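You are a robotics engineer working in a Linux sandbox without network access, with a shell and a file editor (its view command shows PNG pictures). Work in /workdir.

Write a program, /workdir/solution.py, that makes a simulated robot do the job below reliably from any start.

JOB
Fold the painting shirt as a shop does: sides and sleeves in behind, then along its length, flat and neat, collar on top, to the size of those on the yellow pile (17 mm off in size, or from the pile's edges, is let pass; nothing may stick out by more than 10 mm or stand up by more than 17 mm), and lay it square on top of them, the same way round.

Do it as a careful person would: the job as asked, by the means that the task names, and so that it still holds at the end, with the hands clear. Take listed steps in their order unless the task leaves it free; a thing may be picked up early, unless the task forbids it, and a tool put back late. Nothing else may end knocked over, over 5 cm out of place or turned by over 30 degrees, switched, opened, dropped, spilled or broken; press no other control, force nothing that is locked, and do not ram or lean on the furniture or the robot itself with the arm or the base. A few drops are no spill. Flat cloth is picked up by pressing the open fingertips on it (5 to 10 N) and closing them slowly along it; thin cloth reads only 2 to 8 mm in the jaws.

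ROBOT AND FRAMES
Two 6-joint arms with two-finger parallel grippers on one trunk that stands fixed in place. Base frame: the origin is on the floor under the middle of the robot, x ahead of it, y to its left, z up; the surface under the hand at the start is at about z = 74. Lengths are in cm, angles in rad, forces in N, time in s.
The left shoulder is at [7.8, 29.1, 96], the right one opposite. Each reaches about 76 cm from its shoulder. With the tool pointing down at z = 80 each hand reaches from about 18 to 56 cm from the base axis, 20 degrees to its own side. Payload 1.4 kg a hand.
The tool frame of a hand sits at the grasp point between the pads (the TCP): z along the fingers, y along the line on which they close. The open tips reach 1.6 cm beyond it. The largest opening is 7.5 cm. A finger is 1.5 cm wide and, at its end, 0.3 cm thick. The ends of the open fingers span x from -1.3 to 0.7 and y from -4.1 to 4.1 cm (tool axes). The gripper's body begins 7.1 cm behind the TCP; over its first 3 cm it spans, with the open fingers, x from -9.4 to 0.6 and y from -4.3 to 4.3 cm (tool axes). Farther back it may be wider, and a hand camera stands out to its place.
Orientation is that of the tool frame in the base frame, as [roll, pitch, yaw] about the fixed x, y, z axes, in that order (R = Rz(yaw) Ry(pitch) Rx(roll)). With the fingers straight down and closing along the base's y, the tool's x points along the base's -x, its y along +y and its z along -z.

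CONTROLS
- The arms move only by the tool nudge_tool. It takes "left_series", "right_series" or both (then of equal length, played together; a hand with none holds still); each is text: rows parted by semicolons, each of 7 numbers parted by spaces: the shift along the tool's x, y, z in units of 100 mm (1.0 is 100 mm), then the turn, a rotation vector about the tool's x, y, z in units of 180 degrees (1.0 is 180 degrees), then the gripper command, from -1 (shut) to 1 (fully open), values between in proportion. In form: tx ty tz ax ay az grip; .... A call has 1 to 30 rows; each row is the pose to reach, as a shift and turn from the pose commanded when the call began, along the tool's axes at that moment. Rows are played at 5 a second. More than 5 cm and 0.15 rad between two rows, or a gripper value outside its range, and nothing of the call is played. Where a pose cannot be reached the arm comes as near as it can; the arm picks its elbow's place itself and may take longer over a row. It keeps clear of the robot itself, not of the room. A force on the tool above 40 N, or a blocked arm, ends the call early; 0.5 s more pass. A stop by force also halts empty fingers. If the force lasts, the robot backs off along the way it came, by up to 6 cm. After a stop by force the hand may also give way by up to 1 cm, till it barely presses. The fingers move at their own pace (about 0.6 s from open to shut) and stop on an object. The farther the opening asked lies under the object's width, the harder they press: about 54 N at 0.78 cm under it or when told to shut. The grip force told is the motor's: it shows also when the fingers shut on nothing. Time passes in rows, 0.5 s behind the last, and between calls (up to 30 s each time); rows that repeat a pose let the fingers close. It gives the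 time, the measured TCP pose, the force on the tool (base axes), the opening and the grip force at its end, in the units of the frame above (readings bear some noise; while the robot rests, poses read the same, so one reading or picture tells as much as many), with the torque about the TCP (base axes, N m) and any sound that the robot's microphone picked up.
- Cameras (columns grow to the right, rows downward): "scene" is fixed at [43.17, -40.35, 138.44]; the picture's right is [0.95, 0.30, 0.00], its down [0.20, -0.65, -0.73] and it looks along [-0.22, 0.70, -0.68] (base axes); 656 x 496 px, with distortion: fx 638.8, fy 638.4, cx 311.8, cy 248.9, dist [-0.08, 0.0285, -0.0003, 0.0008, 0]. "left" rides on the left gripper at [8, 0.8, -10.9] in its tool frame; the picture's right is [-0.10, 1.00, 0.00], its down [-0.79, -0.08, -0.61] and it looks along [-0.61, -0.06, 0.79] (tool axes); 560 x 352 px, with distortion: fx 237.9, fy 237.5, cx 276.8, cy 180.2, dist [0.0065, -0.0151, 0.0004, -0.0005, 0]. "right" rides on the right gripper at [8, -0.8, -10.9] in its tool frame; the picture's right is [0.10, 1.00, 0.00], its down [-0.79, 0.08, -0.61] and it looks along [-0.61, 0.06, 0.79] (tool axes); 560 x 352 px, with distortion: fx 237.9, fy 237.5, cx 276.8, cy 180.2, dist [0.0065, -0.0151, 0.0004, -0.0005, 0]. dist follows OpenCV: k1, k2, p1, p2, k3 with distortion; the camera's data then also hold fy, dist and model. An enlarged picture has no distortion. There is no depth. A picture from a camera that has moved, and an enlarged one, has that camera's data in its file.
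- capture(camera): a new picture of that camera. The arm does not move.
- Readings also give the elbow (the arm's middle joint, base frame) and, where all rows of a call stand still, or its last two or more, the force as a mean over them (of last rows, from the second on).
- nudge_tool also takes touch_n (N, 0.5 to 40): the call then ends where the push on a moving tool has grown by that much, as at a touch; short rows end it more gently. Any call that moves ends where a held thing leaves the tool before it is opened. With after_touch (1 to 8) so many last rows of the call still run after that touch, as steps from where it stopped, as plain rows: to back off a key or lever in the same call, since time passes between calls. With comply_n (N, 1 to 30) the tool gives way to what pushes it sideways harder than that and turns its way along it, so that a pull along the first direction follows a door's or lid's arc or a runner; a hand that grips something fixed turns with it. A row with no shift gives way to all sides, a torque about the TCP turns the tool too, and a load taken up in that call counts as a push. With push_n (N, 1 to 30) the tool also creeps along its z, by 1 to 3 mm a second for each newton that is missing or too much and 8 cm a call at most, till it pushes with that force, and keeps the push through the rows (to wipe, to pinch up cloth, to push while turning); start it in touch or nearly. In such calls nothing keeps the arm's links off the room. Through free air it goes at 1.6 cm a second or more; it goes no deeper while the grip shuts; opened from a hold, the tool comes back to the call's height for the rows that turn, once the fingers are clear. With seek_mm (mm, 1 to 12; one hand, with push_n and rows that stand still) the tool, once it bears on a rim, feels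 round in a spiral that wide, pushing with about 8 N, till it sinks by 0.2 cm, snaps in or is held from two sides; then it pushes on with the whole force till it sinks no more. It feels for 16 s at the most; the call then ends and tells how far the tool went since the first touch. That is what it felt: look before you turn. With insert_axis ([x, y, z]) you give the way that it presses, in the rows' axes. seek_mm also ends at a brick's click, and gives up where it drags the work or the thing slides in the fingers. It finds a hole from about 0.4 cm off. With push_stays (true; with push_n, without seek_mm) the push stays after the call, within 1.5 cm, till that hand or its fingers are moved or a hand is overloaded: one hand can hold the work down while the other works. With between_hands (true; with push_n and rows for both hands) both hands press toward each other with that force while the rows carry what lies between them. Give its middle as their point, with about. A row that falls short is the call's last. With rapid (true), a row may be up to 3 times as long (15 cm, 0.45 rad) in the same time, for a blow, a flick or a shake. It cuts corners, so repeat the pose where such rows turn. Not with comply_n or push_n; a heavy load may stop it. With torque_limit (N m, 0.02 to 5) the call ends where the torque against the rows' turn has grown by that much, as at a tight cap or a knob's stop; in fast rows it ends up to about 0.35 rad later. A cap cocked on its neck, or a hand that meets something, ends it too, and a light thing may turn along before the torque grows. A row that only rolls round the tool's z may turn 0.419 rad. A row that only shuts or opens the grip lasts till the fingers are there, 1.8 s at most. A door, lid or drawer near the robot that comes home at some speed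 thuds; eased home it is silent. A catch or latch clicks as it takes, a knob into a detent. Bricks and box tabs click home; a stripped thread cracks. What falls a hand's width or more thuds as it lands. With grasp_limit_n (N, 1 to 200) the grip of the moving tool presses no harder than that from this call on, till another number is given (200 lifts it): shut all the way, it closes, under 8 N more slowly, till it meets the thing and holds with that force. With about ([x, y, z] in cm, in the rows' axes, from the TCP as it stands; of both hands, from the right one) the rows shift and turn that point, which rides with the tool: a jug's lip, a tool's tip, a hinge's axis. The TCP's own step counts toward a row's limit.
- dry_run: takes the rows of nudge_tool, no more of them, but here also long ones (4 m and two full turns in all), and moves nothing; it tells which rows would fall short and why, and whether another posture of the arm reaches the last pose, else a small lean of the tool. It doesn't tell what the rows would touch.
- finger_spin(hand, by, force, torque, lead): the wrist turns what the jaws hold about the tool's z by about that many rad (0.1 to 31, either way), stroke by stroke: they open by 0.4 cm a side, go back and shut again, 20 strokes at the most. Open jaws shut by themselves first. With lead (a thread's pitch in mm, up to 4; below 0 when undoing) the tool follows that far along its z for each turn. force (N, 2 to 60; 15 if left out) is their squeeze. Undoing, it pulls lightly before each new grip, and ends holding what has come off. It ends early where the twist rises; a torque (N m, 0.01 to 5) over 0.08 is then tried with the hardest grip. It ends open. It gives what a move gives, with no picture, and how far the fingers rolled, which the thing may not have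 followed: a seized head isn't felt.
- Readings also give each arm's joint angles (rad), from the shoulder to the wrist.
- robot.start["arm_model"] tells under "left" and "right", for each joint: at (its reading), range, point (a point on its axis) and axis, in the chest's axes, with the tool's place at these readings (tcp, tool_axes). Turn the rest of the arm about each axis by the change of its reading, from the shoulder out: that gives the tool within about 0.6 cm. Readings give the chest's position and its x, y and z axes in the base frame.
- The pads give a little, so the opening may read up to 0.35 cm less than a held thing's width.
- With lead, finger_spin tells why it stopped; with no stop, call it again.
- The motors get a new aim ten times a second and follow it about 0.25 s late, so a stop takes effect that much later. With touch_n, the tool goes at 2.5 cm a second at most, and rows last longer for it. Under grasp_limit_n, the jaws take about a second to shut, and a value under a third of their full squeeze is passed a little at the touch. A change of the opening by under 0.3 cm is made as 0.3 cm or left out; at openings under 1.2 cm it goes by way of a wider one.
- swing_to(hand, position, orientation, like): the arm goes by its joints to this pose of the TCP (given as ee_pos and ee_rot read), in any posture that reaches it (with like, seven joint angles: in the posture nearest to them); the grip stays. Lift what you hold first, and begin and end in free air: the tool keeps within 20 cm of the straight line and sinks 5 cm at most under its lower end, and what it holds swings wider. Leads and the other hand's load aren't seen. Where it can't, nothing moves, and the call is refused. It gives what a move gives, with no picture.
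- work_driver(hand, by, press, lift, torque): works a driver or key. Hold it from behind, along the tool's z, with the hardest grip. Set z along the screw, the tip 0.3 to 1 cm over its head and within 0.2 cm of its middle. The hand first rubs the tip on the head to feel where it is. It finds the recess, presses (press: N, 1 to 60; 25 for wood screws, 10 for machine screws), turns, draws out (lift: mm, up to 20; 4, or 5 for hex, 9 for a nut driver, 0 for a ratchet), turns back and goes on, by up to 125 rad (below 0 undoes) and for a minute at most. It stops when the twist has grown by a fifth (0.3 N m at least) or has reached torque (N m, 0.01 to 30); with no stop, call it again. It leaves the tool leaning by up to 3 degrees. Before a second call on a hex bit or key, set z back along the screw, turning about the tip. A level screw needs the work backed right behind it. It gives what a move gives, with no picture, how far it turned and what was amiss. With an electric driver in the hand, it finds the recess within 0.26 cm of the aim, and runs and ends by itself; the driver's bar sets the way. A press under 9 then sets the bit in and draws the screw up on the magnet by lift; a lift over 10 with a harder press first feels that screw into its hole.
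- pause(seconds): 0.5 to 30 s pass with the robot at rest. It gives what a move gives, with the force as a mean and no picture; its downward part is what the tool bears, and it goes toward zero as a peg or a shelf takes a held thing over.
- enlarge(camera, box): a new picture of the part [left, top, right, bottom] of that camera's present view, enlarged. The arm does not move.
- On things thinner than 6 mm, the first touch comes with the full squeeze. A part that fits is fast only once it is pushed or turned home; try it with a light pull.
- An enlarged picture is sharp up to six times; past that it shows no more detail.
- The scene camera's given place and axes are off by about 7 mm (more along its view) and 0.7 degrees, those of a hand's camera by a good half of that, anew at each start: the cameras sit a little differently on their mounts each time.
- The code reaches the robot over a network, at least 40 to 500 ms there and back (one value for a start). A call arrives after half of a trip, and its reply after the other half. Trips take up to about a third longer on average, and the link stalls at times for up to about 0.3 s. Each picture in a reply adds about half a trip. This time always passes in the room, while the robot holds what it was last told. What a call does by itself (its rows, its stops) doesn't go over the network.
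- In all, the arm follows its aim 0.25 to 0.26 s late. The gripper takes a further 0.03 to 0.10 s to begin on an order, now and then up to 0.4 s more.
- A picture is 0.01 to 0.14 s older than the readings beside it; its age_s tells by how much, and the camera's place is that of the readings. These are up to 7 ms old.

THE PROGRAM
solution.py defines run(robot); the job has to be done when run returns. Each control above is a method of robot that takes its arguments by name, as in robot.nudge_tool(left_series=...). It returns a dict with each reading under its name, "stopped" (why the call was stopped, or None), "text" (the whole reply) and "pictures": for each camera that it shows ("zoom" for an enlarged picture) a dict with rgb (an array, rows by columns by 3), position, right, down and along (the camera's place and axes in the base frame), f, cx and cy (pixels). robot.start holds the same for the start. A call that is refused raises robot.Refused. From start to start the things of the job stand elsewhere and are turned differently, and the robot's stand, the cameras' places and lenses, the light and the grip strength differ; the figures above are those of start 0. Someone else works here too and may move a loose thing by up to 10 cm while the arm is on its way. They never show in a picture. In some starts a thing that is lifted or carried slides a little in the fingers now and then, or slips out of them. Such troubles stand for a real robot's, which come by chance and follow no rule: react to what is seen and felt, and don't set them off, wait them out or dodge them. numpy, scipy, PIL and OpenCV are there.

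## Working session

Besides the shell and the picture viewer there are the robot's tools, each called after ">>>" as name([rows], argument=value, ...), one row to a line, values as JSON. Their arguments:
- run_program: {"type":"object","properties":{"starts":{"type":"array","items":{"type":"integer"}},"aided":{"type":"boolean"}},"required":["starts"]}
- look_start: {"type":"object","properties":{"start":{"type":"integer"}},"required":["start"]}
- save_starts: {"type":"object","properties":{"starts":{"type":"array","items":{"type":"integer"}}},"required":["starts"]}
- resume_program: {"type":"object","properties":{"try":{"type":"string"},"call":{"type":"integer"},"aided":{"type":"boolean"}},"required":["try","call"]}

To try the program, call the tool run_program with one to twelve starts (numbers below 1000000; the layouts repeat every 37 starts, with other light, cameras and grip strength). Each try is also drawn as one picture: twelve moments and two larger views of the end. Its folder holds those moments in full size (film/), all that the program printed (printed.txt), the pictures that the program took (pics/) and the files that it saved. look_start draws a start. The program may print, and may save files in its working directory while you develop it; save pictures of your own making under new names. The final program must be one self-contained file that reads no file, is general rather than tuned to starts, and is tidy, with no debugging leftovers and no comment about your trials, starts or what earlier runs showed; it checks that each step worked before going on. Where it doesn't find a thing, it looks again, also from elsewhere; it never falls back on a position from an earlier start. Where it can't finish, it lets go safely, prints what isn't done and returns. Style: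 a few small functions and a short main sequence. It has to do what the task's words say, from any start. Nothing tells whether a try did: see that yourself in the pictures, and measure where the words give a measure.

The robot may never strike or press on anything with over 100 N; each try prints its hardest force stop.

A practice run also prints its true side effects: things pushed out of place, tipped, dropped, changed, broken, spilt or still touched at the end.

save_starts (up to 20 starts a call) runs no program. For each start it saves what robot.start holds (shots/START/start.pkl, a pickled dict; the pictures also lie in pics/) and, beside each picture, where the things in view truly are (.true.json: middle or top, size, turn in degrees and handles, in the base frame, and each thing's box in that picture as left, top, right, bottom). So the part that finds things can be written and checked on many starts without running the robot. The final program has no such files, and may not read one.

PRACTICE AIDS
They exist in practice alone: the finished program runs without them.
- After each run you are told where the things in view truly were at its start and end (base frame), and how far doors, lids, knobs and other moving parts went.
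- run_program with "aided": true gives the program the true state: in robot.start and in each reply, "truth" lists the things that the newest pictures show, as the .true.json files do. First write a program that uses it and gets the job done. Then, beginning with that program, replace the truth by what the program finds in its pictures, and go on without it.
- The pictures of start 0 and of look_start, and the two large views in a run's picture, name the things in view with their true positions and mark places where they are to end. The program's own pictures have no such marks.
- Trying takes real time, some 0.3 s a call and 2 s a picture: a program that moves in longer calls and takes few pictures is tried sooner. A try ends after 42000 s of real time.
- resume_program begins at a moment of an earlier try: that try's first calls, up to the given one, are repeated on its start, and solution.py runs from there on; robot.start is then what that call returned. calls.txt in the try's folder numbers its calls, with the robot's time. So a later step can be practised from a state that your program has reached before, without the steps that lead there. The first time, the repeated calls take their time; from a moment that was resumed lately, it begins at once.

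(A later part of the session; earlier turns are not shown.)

View /workdir/pics/T.png

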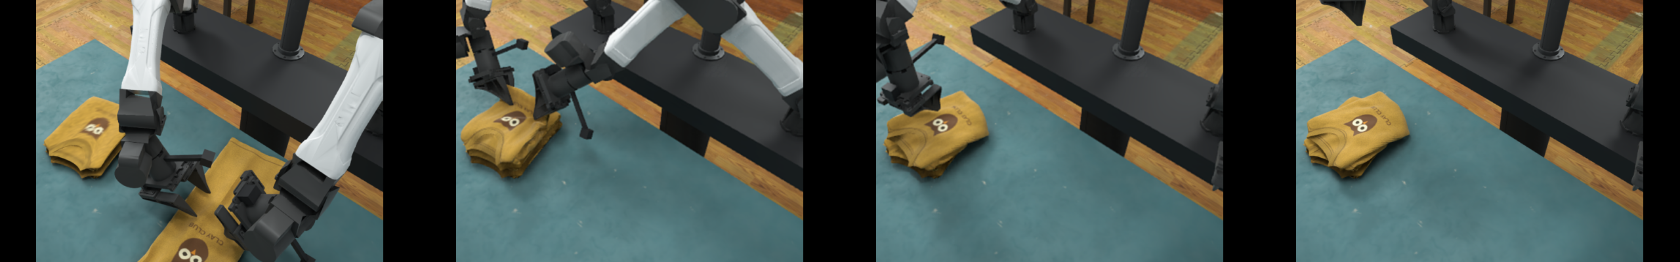

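```bash
cd /workdir && ls && wc -l src/*.py && cat src/job.py
```

```text
D.pkl
D3.pkl
ab.py
all.sh
as.py
bl.py
build.py
cen.py
common.py
cor.py
cr.py
crop.py
dbuild.sh
dif.py
dold.py
dp.py
dsol.py
ed.py
ex.pkl
ex.py
fa.py
fin.py
final.py
fr.py
ft.py
fw.pkl
fw.py
g1.py
g2.py
ga.pkl
ga.py
gv.py
held.py
hv.npy
hv.py
kin.py
la.py
lean.py
lean.txt
lean2.py
lv.py
lv2.py
m0.txt
m1.txt
m2.txt
m3.txt
mkstate32.py
mkviews.py
mock.py
mont.py
off.py
old
pb.py
pics
pl.py
q.sh
raw.py
reg.py
reg.txt
reg2.py
reg3.py
rel.py
rg.py
rg2.py
rg3.py
rg4.py
rg5.py
rg6.py
rg7.py
rl.py
runs
sc.py
seq.py
shots
side.py
sk2.py
skew.npy
skew.py
sn.py
solution.py
sq.sh
sq1.sh
src
st36.pkl
start0
summ.py
sz.py
t1.py
t10.py
t11.py
t12.py
t13.py
t14.py
t15.py
t16.py
t17.py
t18.py
t19.py
t2.py
t20.py
t21.py
t22.py
t4.py
t5.py
t6.py
t7.py
t8.py
t9.py
tab.pkl
tab.py
tops.sh
tr.py
un.py
undef.py
vis.py
wb.npy
wb.py
wb2.py
wb3.py
wr.py
wr2.py
  448 src/core.py
   51 src/dbg.py
   42 src/deep.py
   13 src/e1.py
   11 src/e1_plain.py
   22 src/e2.py
  280 src/job.py
   36 src/main.py
  281 src/plan.py
   10 src/r1.py
   21 src/r2.py
    9 src/r3.py
  191 src/see.py
 1415 total


# ----------------------------------------------------------------- folding

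def crease_line(place, side, crease):
    """The line that lies so far from the shirt's middle at its hem and at its shoulder."""
    return place.moved(21.3, side * np.mean(crease), side * (crease[1] - crease[0]) / 42)


def side_holds(rig):
    return [grips for a in (16.5, -16.5) for grips in either_way({rig.left: (a, 0), rig.right: (-a, 0)})]


def first_side(rig, shirt):
    """The side away from the pile, unless the other one is much easier to reach, now or afterwards."""
    def effort(side):
        crease = crease_line(shirt.place, side, FIRST_CREASE)
        miss = holds(rig, line(crease.origin, crease.angle), side_holds(rig))[0][2]
        aside = abs(work_place(shirt.place, side).at(21.5, 0)[1] - 8)
        return miss + 0.2 * aside + 1.5 * (side * rig.pile.origin[1] > 0)
    return min((1, -1), key=effort)


def work_place(place, side):
    """Where the first fold lays the shirt down, so that both hands reach it well afterwards."""
    middle, angle = place.at(21.5, 0), np.clip(place.angle, 0.17, 0.26)
    x = max(middle[0] - 4, min(middle[0], 43))
    goal = Frame(x, 9 - 2 * side + 0.8 * (x - 43), angle).moved(-21.5, 0)
    drag = min(side * (goal.at(a, 0) - place.at(a, 0))[1] for a in (0, 43))
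    return Frame(goal.origin[0], goal.origin[1] + side * max(0, -drag), angle)


@contextmanager
def or_lay_back(rig, path):
    """If something fails while the cloth hangs from the hands, lower it back along this path."""
    try:
        yield
    except Failed:
        away = [sum(np.linalg.norm(postures[arm] - arm.joints) for arm in postures) for postures in path]
        follow(rig, path[max(np.argmin(away), 1):0:-1])
        raise


def carry(rig, path):
    with or_lay_back(rig, path):
        follow(rig, path[1:])
        print('held', [(a.width, (a.pose()[0] - a.true(a.aim)[0]).round(1).tolist()) for a in rig.arms])  #DEBUG
        check_hold(rig)


def tuck_side(rig, start, end, side, drag):
    """Lift the shirt by a crease, so that the side hangs down, and lay it over that side."""
    stages = ((start, 2, 5, 0), (start, 11, 16, 0), (end, 16, 18, 0), (end, 15.5, 14.5, 0), (end, 4, 3.3, 0.14),
              (end, -drag, 1.2, 0.2), (end, -drag - 2, 4, 0.2), (end, -drag - 2, 10, 0.1))
    keys = [line(start.origin, start.angle)]
    keys += [line(place.at(0, -side * inward, height), place.angle, -side * tilt, taut=1)
             for place, inward, height, tilt in stages]
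    counts = [2, 4, 2 + int(np.linalg.norm((keys[3] - keys[2])[:3]) / 4), 1, 6, 3, 2, 2]
    path = plan(rig, between(keys, counts), side_holds(rig))
    pinch(rig, path, openings=(4,), force=8, thickness=0.24)
    carry(rig, path[:-4])
    release(rig, path[-5:], 2.5)


def fold_side(rig, shirt, side, crease):
    """Fold one side in behind; gives the shirt as it is seen to lie afterwards."""
    for _ in range(3):
        goal, drag = (shirt.place, 2.4) if shirt.folds else (work_place(shirt.place, side), 3.7)
        start, end = (crease_line(place, side, crease) for place in (shirt.place, goal))
        if attempt(rig, tuck_side, start, end, side, drag):
            return measure_shirt(rig, Shirt(goal.moved(0, side * 4.5), {**shirt.folds, side: np.array(crease)}))
        shirt = measure_shirt(rig, shirt)
        find_pile(rig, shirt)
    raise Failed("a side could not be folded in")


def cross_grips(rig):
    """How the hands hold the narrow shirt: close together, so that they also hold both sleeves."""
    return {rig.left: (-HALF_GRIP, 0.82, 0), rig.right: (HALF_GRIP, -0.52, 0)}


def across(place, a, height, *hold):
    return line(place.at(a, 0, height), place.angle - np.pi / 2, *hold)


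def laying_keys(pile):
    return [across(pile, *key) for key in LAYING]


def lifting_path(rig, shirt):
    """The way from the middle of the narrow shirt up, until it hangs double, and over the pile."""
    left, right = shirt.folds[1], shirt.folds[-1]
    crease = shirt.place.moved(CROSS_CREASE, (left - right).mean() / 2, np.diff(left - right)[0] / 86)
    keys = [across(crease, *key) for key in LIFTING] + laying_keys(rig.pile)[:1]
    return plan(rig, between(keys, [2, 5, 2, 10]), [cross_grips(rig)])


def laying_path(rig, turned=0.0, aside=0.0):
    """The way down onto the pile and off it, for a shirt that is so turned in the hands and lands so far aside."""
    goal = rig.pile.moved(-10.3, 0.65 - 0.25 * aside, -0.022 - 0.45 * turned - 0.025 * aside).moved(10.3, 0)
    path = plan(rig, between(laying_keys(goal), [3, 6, 3, 2, 2]), [cross_grips(rig)])
    return path[:-4], path[-5:]


def collar_turn(rig, shirt):
    """How far the collar has turned, now that the ridge has drawn it toward the hands."""
    def miss(x):
        return outside(neck.moved(*x).local(points) + HALF[-1], shirt.outline())

    neck = shirt.place.moved(HALF[-1, 0] - RIDGE, -1)
    view = View(rig, rig.right)
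    keep(rig, [view], neck.origin, 'G')  #DEBUG
    points = edge_points([view], CLOTH + 0.45)
    points = points[(abs(neck.local(points) - [2.5, 0]) < [4, 12]).all(1)]
    ahead, _, turned = robust_fit([(np.arange(3), miss)], np.zeros(3), np.array([3, 2, 0.2]), (3, 2, 1.5, 1.5, 1.5))
    print('collar', len(points), ahead.round(1), np.degrees(turned).round(1))  #DEBUG
    if ahead > 3:
        raise Failed("the hands took up too little cloth")
    return np.clip(turned, -0.15, 0.15)


def watch_pile(rig):
    """With the shirt hanging over it: if the pile has left its place, go by its owl."""
    view = View(rig, rig.right)
    keep(rig, [view], rig.pile.origin, 'H')  #DEBUG
    eyes = eye_points([view], LAYERS[1] + 0.5, rig.pile.origin, 14)
    shift = np.zeros(2) if eyes is None else rig.pile.local(eyes).mean(0) - FOLDED_EYES
    print('owl', shift.round(1))  #DEBUG
    if np.linalg.norm(shift) > 3:
        rig.pile = rig.pile.moved(*shift)


def collar_aside(rig):
    """Before the hands let go: how far to the left the collar lies, judged by the pile's bare right corner."""
    views = [View(rig, rig.right)]
    keep(rig, views, rig.pile.origin, 'L')  #DEBUG
    collar, corner = (rig.pile.local(edge_points(views, height)) for height in (LAYERS[2] + 0.4, LAYERS[1]))
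    collar = collar[(abs(collar - [10, 0]) < [6, 14]).all(1), 1]
    corner = corner[(abs(corner - [-9.5, -8.5]) < 2.5).all(1), 1]
    if min(len(collar), len(corner)) < 30:
        return 0.0
    return np.clip((collar.min() + collar.max()) / 2 - corner.min() - 8.5, -2.5, 2.5)


def drape(rig, shirt):
    """Fold the shirt along its length and lay it on the pile; if it lands askew, lift and lay it again."""
    laying_path(rig)     # fails before the shirt is touched if the pile is out of reach
    lifting = lifting_path(rig, shirt)
    pinch(rig, lifting, openings=(6, 7.3), force=10, thickness=0.45)
    turned = collar_turn(rig, shirt)
    carry(rig, lifting)
    watch_pile(rig)
    with or_lay_back(rig, lifting):
        down, away = laying_path(rig, turned)
    follow(rig, down)
    aside = collar_aside(rig)
    print('aside %.1f' % aside); report_shirt(slabs(TRUTH[0])[-1])  #DEBUG
    if abs(aside) > ASKEW:
        again, away = laying_path(rig, turned, aside)
        follow(rig, down[::-1])
        keep(rig, [View(rig, rig.right)], rig.pile.origin, 'H2')  #DEBUG
        follow(rig, again)
        print('aside %.1f' % collar_aside(rig)); report_shirt(slabs(TRUTH[0])[-1])  #DEBUG
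    check_hold(rig)
    release(rig, away, 3)


def fold_onto_pile(rig, shirt):
    for _ in range(3):
        for _ in range(2):
            slide_pile(rig, shirt, within_reach(rig))
        TAG[0] = 'N'; save(rig, shirt=(shirt.place.values(), shirt.folds)); TAG[0] = 'L'  #DEBUG
        if attempt(rig, drape, shirt):
            return
        shirt = measure_shirt(rig, shirt)
        find_pile(rig, shirt)
    raise Failed("the shirt could not be laid on the pile")


def pat(rig):
    """Press the folded shirt flat with the open fingertips, spot by spot."""
    arm = nearer_arm(rig, rig.pile.origin)
    spots = [line(rig.pile.at(a, b, 5), rig.pile.angle) for a, b in PAT_SPOTS]
    path = plan(rig, spots, either_way({arm: (0, 0)}), level=True)
    approach(rig, {arm: arm.true(path[0][arm])}, path[0], 5)
    rows = []
    for touch in path:
        above, near, down = shifted(touch, 5.5 * UP), shifted(touch, 1.5 * UP), {arm: arm.pressing(touch[arm], 5)}
        rows += [above, above, near, touch, down, down, near, above, above]
    follow(rig, rows + [shifted(path[-1], 11 * UP)], 5)


def pile_outline(rig, views):
    """The edge points that hang together with the pile; the floor beyond the table looks yellow too."""
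    points = rig.pile.local(edge_points(views, LAYERS[2]))
    points = points[(abs(points) < PILE_HALF + 4).all(1)]
    on_pile = outside(points, FOLDED) < 1
    if on_pile.sum() < 100:
        raise Failed("the pile's edges do not show")
    groups = fclusterdata(points, 1, "distance")
    return points[np.isin(groups, groups[on_pile])]


def inspect(rig):
    """Look whether the shirt lies face up on the pile and keeps to its edges."""
    views = look_down(rig, [nearer_arm(rig, rig.pile.origin)], rig.pile.at(0, 0, 5), (0.7, -0.7))
    if eye_points(views, LAYERS[2] + 0.6, rig.pile.origin, 4) is None:
        raise Failed("the shirt does not lie face up in the middle of the pile")
    low, high = np.percentile(pile_outline(rig, views), (0.5, 99.5), axis=0)
    print("The pile with the shirt on it measures %.1f by %.1f cm." % tuple(high - low))
    if np.max([-low - PILE_HALF, high - PILE_HALF, high - low - 2 * PILE_HALF]) > TOLERANCE:
        raise Failed("the shirt reaches too far over the pile's edges")


# ---------------------------------------------------------------- the pile

def within_reach(rig):
    """Among the places to which the pile can be slid sideways, a near one that both hands reach well."""
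    def effort(place):
        trial = copy(rig)
        trial.pile = place
        high, low = (first_postures(trial, cross_grips(rig), laying_keys(place)[i])[1] for i in (0, 3))
        way = np.linalg.norm(place.origin - rig.pile.origin)
        return 2 * high + low + 0.5 * max(0, 31 - place.origin[0]) + 0.03 * way + 0.4 * (way > 0)

    inward = -np.sign(rig.pile.origin[1])
    arcs = [(inward * way, way * curve * DEGREE) for way in np.arange(4, abs(rig.pile.origin[1]) - 20, 3)
            for curve in np.linspace(-2.2, 2.2, 9)]
    places = [rig.pile.moved(-way * np.sin(swing / 2), way * np.cos(swing / 2), swing) for way, swing in arcs]
    places = [place for place in places if abs(place.origin[1]) < 36 and abs(place.angle - 0.15) < 0.3]
    return min([rig.pile] + places, key=effort)


def push_pile(rig, goal):
    """Push the pile's lowest shirt to goal with the open fingers, along an arc."""
    now, arm = rig.pile, nearer_arm(rig, rig.pile.origin)
    way = goal.origin - now.origin
    length = np.linalg.norm(way)
    swing = np.clip(goal.angle - now.angle, -2.7 * DEGREE * length, 2.7 * DEGREE * length)
    face = min(range(4), key=lambda face: way @ heading(now.angle + swing / 2 + face * np.pi / 2))
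    edge = PILE_HALF[face % 2] + 0.4

    def row(share, gap, height):
        middle = now.origin + share * way + share * (1 - share) * swing / 2 * np.cross(way, UP)
        place = Frame(*middle[:2], now.angle + share * swing + face * np.pi / 2)
        return line(place.at(edge + gap, 0, height), place.angle)

    rows = [row(0, 3.5, 9), row(0, 3.5, 5), row(0, 3.5, 1.6), row(0, 2, 1.3), row(0, 1, 1.3),
            *[row(share, 0, 0.9) for share in np.linspace(0, 1, 2 + int(length / 1.2))],
            row(1, 0, 0.9), row(1, 3, 1), row(1, 4, 6), row(1, 4, 14)]
    rig.pile = None
    try:
        path = plan(rig, rows, [{arm: (0, -0.25, 0)}], level=True)
        approach(rig, {arm: arm.true(path[0][arm])}, path[0], OPEN)
        follow(rig, path[:2], OPEN)
        if disturbed(rig):
            raise Failed("something was moved")
        sag = 0
        for first in range(2, len(path), 3):
            on_table = arm.force[2] > 6
            sag = max(sag + (0.5 if on_table else -0.2), arm.true(arm.aim)[0][2] - arm.pose()[0][2])
            follow(rig, [shifted(postures, sag * UP) for postures in path[first:first + 3]], OPEN)
            print('pz %.1f %.0f' % (arm.pose()[0][2] - TABLE, arm.force[2]))  #DEBUG
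    finally:
        rig.pile = goal


def slide_pile(rig, shirt, goal):
    """Unless the pile is near goal, push it there and look where it has got to."""
    if np.linalg.norm(goal.origin - rig.pile.origin) > 2.9:
        print('push to', fmt(goal.values()))  #DEBUG
        attempt(rig, push_pile, goal)
        find_pile(rig, shirt)


def put_pile_back(rig, shirt, home):
    for _ in range(3):
        slide_pile(rig, shirt, home)
    if np.linalg.norm(home.origin - rig.pile.origin) > 4.5:
        raise Failed("the pile is not back in its place")
```

```bash
cd /workdir && cat src/plan.py src/main.py; cat final.py dbuild.sh
```

```text
# ---------------------------------------------------------------- planning

# Balls that cover the hand (place in tool axes, radius) and the arm (link, along, above, radius).
HAND = np.array([(9, 0, -13.8, 1.9), (4, 0, -13.5, 1), (-1.5, 5, -8.8, 1.5), (-1.5, -5, -8.8, 1.5),
                 (-8.4, 3.5, -8.4, 2.1), (-8.4, -3.5, -8.4, 2.1), (-4.5, 0, -11, 3.5), (-4.6, 0, -18, 3.7)])
LINKS = np.array([(1, 11, 0, 3.7), (1, 16, 0, 3.7), (1, 21.5, 0.8, 5.2), (2, 1.5, 3.5, 7.5), (2, 11, 3, 3.8),
                  (2, 16, 2.5, 3.8), (2, 22, 0.8, 4.7), (3, 0.7, -0.3, 5.1), (3, 7.4, 3.1, 3.7), (3, 9.9, 2.3, 3.8)])
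RADII = np.r_[HAND[:, 3], LINKS[:, 3]]


def balls(arm, joints, true=False):
    tip, axes, points = arm.chain(np.atleast_2d(joints), true * arm.errors)
    link = LINKS[:, 0].astype(int)
    along = unit(np.diff(points, axis=1))
    above = np.cross(along, unit(np.cross(UP, along[:, :1])))
    return np.concatenate([tip[:, None] + HAND[:, :3] @ axes.swapaxes(1, 2),
                           points[:, link] + along[:, link] * LINKS[:, 1:2] + above[:, link] * LINKS[:, 2:3]], 1)


def box_gaps(centres, low, high):
    return np.linalg.norm(centres - np.clip(centres, low, high), axis=-1) - RADII


def arm_gaps(first, second):
    return (np.linalg.norm(first[:, :, None] - second[:, None], axis=3) - RADII).min(2) - RADII


def intrusion(rig, postures):
    """How much too near each ball is to the table, the wall, the pile, the trunk or the other arm."""
    read = [balls(arm, joints) for arm, joints in postures.items()]
    gaps = []
    for (arm, joints), centres in zip(postures.items(), read):
        true = balls(arm, joints, True)
        gaps += [true[..., 2] - RADII - TABLE - 1.2, 48 - true[..., 1] - RADII]
        if rig.pile:
            on_pile = np.concatenate([rig.pile.local(true), true[..., 2:]], axis=2)
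            gaps += [box_gaps(on_pile, [-12, -10, 0], [12, 10, 78.2]) - 1.2]
        gaps += [box_gaps(points, [-20, -49, 0], [15, 49, 85.3]) - room
                 for points, room in ((true, 2.3), (centres, rig.trunk_room))]
        gaps += [box_gaps(centres, [6, y, 0], [6, y, 97])[:, :count] - radius
                 for y, count, radius in ((30 * arm.side, len(HAND), 7), (-30 * arm.side, None, 9.5))]
    if len(read) == 2:
        apart = arm_gaps(*read)
        gaps += [apart - 2.2, 0.025 * (apart.min(1, keepdims=True) - 8)]
    return np.maximum(-np.concatenate(gaps, axis=1), 0)


def reach(rig, goals, seeds, level=False):
    """Joints that bring each hand's fingertips to its goal (tip, axes), leaning as they must."""
    def miss(stack):
        postures = dict(zip(goals, np.split(stack, len(goals), axis=1)))
        terms = [8 * intrusion(rig, postures)]
        for arm, joints in postures.items():
            (tip, axes), (at, rot) = goals[arm], arm.true(joints)
            terms += [4 * (at - tip), (rot - axes)[..., 1] * ([6, 6, 80] if level else 3),
                      1.5 * (rot - axes)[..., 2], 60 * np.maximum(0.5 - joints[:, 2:3], 0)]
        return np.concatenate(terms + [0.15 * (stack - seed)], axis=1)
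    seed = np.concatenate([seeds[arm] for arm in goals])
    low, high = np.concatenate([(arm.low + 0.04, arm.high - 0.04) for arm in goals], axis=1)
    best = minimise(miss, seed, low, high)
    return dict(zip(goals, np.split(best, len(goals)))), np.linalg.norm(miss(best[None])[0, :-len(seed)])


def first_guess(arm, tip, yaw):
    away = tip - arm.points[0]
    bearing = np.arctan2(away[1], away[0])
    roll = (yaw - bearing + np.pi) % (2 * np.pi) - np.pi
    return np.array([-arm.side * bearing, 0.8, 1.5, 0.7, 1.57, arm.side * roll])


def between(keys, counts):
    """The first key, then the rows from each key to the next, counts of them each time."""
    return np.concatenate([keys[:1]] + [np.linspace(a, b, n + 1)[1:] for a, b, n in zip(keys, keys[1:], counts)])


def line(middle, yaw, tilt=0.0, taut=0.0, leans=(0.0, 0.0)):
    """A row of a plan: a line that the hands hold, pulled taut at each end, with their extra leans."""
    return np.array([*middle, yaw, tilt, taut, *leans])


def line_goals(grips, row, aside=0.0):
    """Poses of the hands that hold the line at {arm: (offset from its middle, lean, roll)}."""
    middle, (yaw, tilt, taut), extra = row[:3], row[3:6], dict(left=row[6], right=row[7])
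    return {arm: (middle + (offset + np.sign(offset) * taut) * heading(yaw) + [0, aside * arm.side, 0],
                  hand_axes(yaw, lean + extra[arm.name], tilt) @ turn(UP * roll))
            for arm, (offset, lean, roll) in grips.items()}


def first_postures(rig, grips, row):
    """Postures for the first row, found by bringing the hands in from their own sides."""
    postures = {arm: first_guess(arm, tip, row[3] + grips[arm][2])
                for arm, (tip, _) in line_goals(grips, row, 16).items()}
    for aside in (16, 8, 3, 0):
        postures, miss = reach(rig, line_goals(grips, row, aside), postures, level=aside < 5)
    return postures, miss


def trace(rig, grips, rows, first, level):
    """Postures and misses along the rows; a row that came out badly is solved again from the next one."""
    steps = [first]
    for row in rows[1:]:
        steps.append(reach(rig, line_goals(grips, row), steps[-1][0], level))
    for i in range(len(rows) - 2, 0, -1):
        if steps[i][1] > steps[i + 1][1] + 0.5:
            again = reach(rig, line_goals(grips, rows[i]), steps[i + 1][0], level)
            steps[i] = min(steps[i], again, key=lambda step: step[1])
    return [postures for postures, _ in steps], np.array([miss for _, miss in steps])


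def either_way(grips):
    """These grips {arm: (offset, lean)} with each hand either way round."""
    return [{arm: (*grips[arm], roll) for arm, roll in zip(grips, rolls)}
            for rolls in product((0, np.pi), repeat=len(grips))]


def holds(rig, row, choices):
    """(grips, postures, miss) for each choice of grips, the easiest first."""
    return sorted(((grips, *first_postures(rig, grips, row)) for grips in choices), key=lambda hold: hold[2])


def plan(rig, rows, choices, level=False):
    """The best path of postures along rows, among the choices of hold."""
    starts = holds(rig, rows[0], choices)
    paths = [trace(rig, grips, rows, first, level) for grips, *first in starts if first[1] < starts[0][2] + 1]
    path, misses = min(paths, key=lambda found: found[1][0] + found[1].max() + found[1].mean())
    print('plan', len(paths), misses[0].round(1), misses.max().round(1), misses.argmax(), misses[-1].round(1), 'gap', len(path[0]) > 1 and np.min([arm_gaps(*[balls(a, q) for a, q in p.items()]).min() for p in path]).round(1))  #DEBUG
    if misses.max() > 8:
        raise Failed("the hands do not reach")
    return path


def shifted(postures, shift):
    return {arm: arm.shifted(joints, shift) for arm, joints in postures.items()}


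def follow(rig, path, opening=0.0):
    """Move along path; where one arm comes after the other, in steps too short to catch it up."""
    steps = [{arm: arm.aim for arm in path[0]}]
    for postures in path:
        last, count = steps[-1], 1
        if len(postures) == 2:
            ends = [balls(arm, [last[arm], postures[arm]]) for arm in postures]
            gaps = arm_gaps(ends[0][[0, 1, 0, 1]], ends[1][[0, 1, 1, 0]]).min(1)
            count = int(np.clip(1 + 3.5 * (gaps[:2].min() - gaps.min()) / max(gaps[:2].min() - 1, 1), 1, 5))
        steps += [{arm: last[arm] + (postures[arm] - last[arm]) * (i + 1) / count for arm in last}
                  for i in range(count)]
    rig.play({arm: [(postures[arm], opening) for postures in steps[1:]] for arm in path[0]})


def travel(rig, arm, joints):
    """Swing to a posture, unless the way there comes too near something."""
    near = intrusion(rig, {arm: np.linspace(arm.aim, joints, 14)}).max(1)
    if near.max() > near[0] + 0.6:
        print('travel via', arm.name, arm.aim.round(2), joints.round(2))  #DEBUG
        return False
    try:
        rig.swing(arm, joints)
    except rig.robot.Refused:
        print('refused', arm.name, joints.round(2))  #DEBUG
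        return False
    return True


def park(rig):
    for arm in rig.arms + rig.arms[:1]:
        if abs(arm.aim - PARKED).max() > 0.05:
            travel(rig, arm, PARKED)


def set_opening(rig, arms, opening):
    if any(arm.opening != opening for arm in arms):
        follow(rig, [{arm: arm.aim for arm in arms}], opening)


def approach(rig, poses, seeds, opening):
    """Bring the hands above these poses, each from its own side, the nearer one first."""
    set_opening(rig, poses, opening)
    for aside in (5, 10, 16):
        goals = {arm: (tip + [0, aside * arm.side, 9], axes) for arm, (tip, axes) in poses.items()}
        above = reach(rig, goals, seeds)[0]
        if all(travel(rig, arm, above[arm]) for arm in sorted(poses, key=lambda arm: poses[arm][0][0])):
            return
    raise Failed("the hands found no way to the shirt")


def press(rig, touch, force, free, opening):
    """Press the open fingertips down from the postures in which they touch, until they bear this force."""
    push, rows = dict.fromkeys(touch, force), [touch]
    for _ in range(4):
        follow(rig, rows + [{arm: arm.pressing(touch[arm], push[arm]) for arm in touch}], opening)
        print('press', *['%s %.2f %.1f %.1f' % (a.name, push[a], a.pose()[0][2] - TABLE, a.force[2] - free[a]) for a in touch])  #DEBUG
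        short = {arm: force - (arm.force[2] - free[arm]) for arm in touch}
        if max(short.values()) < 2.5:
            break
        push, rows = {arm: push[arm] + max(short[arm], 0) for arm in touch}, []


def rehearse(rig, path):
    """Ask the robot whether this path keeps clear of its trunk; if not, later plans leave more room."""
    rows = {arm.name + "_series": rig.series(arm, [np.r_[postures[arm], 0] for postures in path[:30]])
            for arm in path[0]}
    if "robot's body" in rig.robot.dry_run(**rows)["text"]:
        rig.trunk_room += 1
        raise Failed("the hands would meet the trunk")


def bite(rig, touch, free, opening, force, thickness):
    """Press the open fingertips on the cloth and close them slowly, until they hold this much."""
    widths = np.r_[np.arange(opening, 0, -0.7)[1:], 0]
    for harder in (0, 2, 4):
        press(rig, touch, force + harder, free, opening)
        try:
            rig.play({arm: [(arm.shifted(arm.aim, UP * 0.03 * (i % 2)), width) for i, width in enumerate(widths, 1)]
                      for arm in touch})
        except Failed:
            continue
        print('shut', rig.t, *['%s %.2f %s' % (a.name, a.width, (a.pose()[0] - a.true(touch[a])[0]).round(2)) for a in touch])  #DEBUG
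        touch = {arm: joints for arm, joints in touch.items() if arm.width < thickness}
        if not touch:
            break
    check_hold(rig)


def pinch(rig, path, openings, force, thickness):
    """Take up the cloth where path begins. With two openings: raise a ridge, then take all of it."""
    postures = path[0]
    poses = {arm: arm.true(joints) for arm, joints in postures.items()}
    approach(rig, poses, postures, openings[0])
    follow(rig, [shifted(postures, height * UP) for height in (4, 2.5)], openings[0])
    rehearse(rig, path)
    if disturbed(rig):
        raise Failed("something was moved")
    free = {arm: arm.force[2] for arm in postures}
    touch = {arm: arm.shifted(postures[arm], (poses[arm][0] - arm.pose()[0]) * [0.7, 0.7, 0] + 0.35 * UP)
             for arm in postures}
    bite(rig, touch, free, openings[0], force, thickness)
    for opening in openings[1:]:
        follow(rig, [shifted(touch, height * UP) for height in (0, 4, 4)])
        follow(rig, [shifted(touch, height * UP) for height in (4, 4, 4, 4, 4, 4, 3, 1.5)], opening)
        print('over', *['%s %s' % (a.name, (a.pose()[0] - poses[a][0]).round(2)) for a in postures])  #DEBUG
        bite(rig, touch, free, opening, force, thickness)
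        print('deep', *['%s %s' % (a.name, (a.pose()[0] - poses[a][0]).round(2)) for a in postures])  #DEBUG


def check_hold(rig):
    if min(arm.width for arm in rig.arms) < EMPTY:
        raise Failed("a hand holds no cloth")


def withdraw(rig):
    """Open the hands where they are, lift them clear and park them."""
    arms = [arm for arm in rig.arms if abs(arm.aim - PARKED).max() > 0.05]
    for lift in (0, 5, 7) if arms else ():
        aims = {arm: arm.aim for arm in arms}
        goals = {arm: (arm.true(arm.aim)[0] + lift * UP, arm.true(arm.aim)[1]) for arm in arms}
        try:
            follow(rig, [reach(rig, goals, aims)[0] if lift else aims], max(3, *(arm.opening for arm in arms)))
        except (Failed, rig.robot.Refused):
            continue
    park(rig)


def release(rig, path, opening):
    try:
        follow(rig, path, opening)
    except Failed:
        withdraw(rig)


def attempt(rig, step, *arguments):
    """Do a step and park the hands; if it fails, let go first. Tells whether it went through."""
    try:
        step(rig, *arguments)
    except (Failed, rig.robot.Refused) as error:
        print("Drawing back:", error)
        withdraw(rig)
        return False
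    park(rig)
    return True


# ----------------------------------------------------------------- the job

@contextmanager
def safely(rig, job):
    try:
        yield
    except (Failed, rig.robot.Refused) as error:
        print("Not done: %s; %s." % (job, error))
        withdraw(rig)


def run(robot):
    rig, home = Rig(robot), None
    with safely(rig, "folding the shirt onto the pile"):
        shirt = Shirt(find_shirt(rig), {})
        find_pile(rig, shirt)
        side = first_side(rig, shirt)
        TAG[0] = 'A'  #DEBUG
        shirt = fold_side(rig, shirt, side, FIRST_CREASE)
        report_shirt(shirt.place); TAG[0] = 'B'  #DEBUG
        shirt = fold_side(rig, shirt, -side, SECOND_CREASE)
        report_shirt(shirt.place); TAG[0] = 'N'  #DEBUG
        find_pile(rig, shirt)
        home = rig.pile
        fold_onto_pile(rig, shirt)
        shirt = None
        check(rig, 'C')  #DEBUG
        attempt(rig, pat)
        TAG[0] = 'E'  #DEBUG
        inspect(rig)
    extra(rig); TAG[0] = 'D'  #DEBUG
    if home:
        with safely(rig, "putting the pile back"):
            put_pile_back(rig, shirt, home)
"joins the src parts without their debug lines into solution.py"
text=''.join(open(f'/workdir/src/{p}.py').read() for p in 'core plan see job main'.split())
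open('/workdir/solution.py','w').write(''.join(l for l in text.splitlines(True) if '#DEBUG' not in l))
python build.py core plan see job main dbg e1 && cp solution.py dsol.py
```

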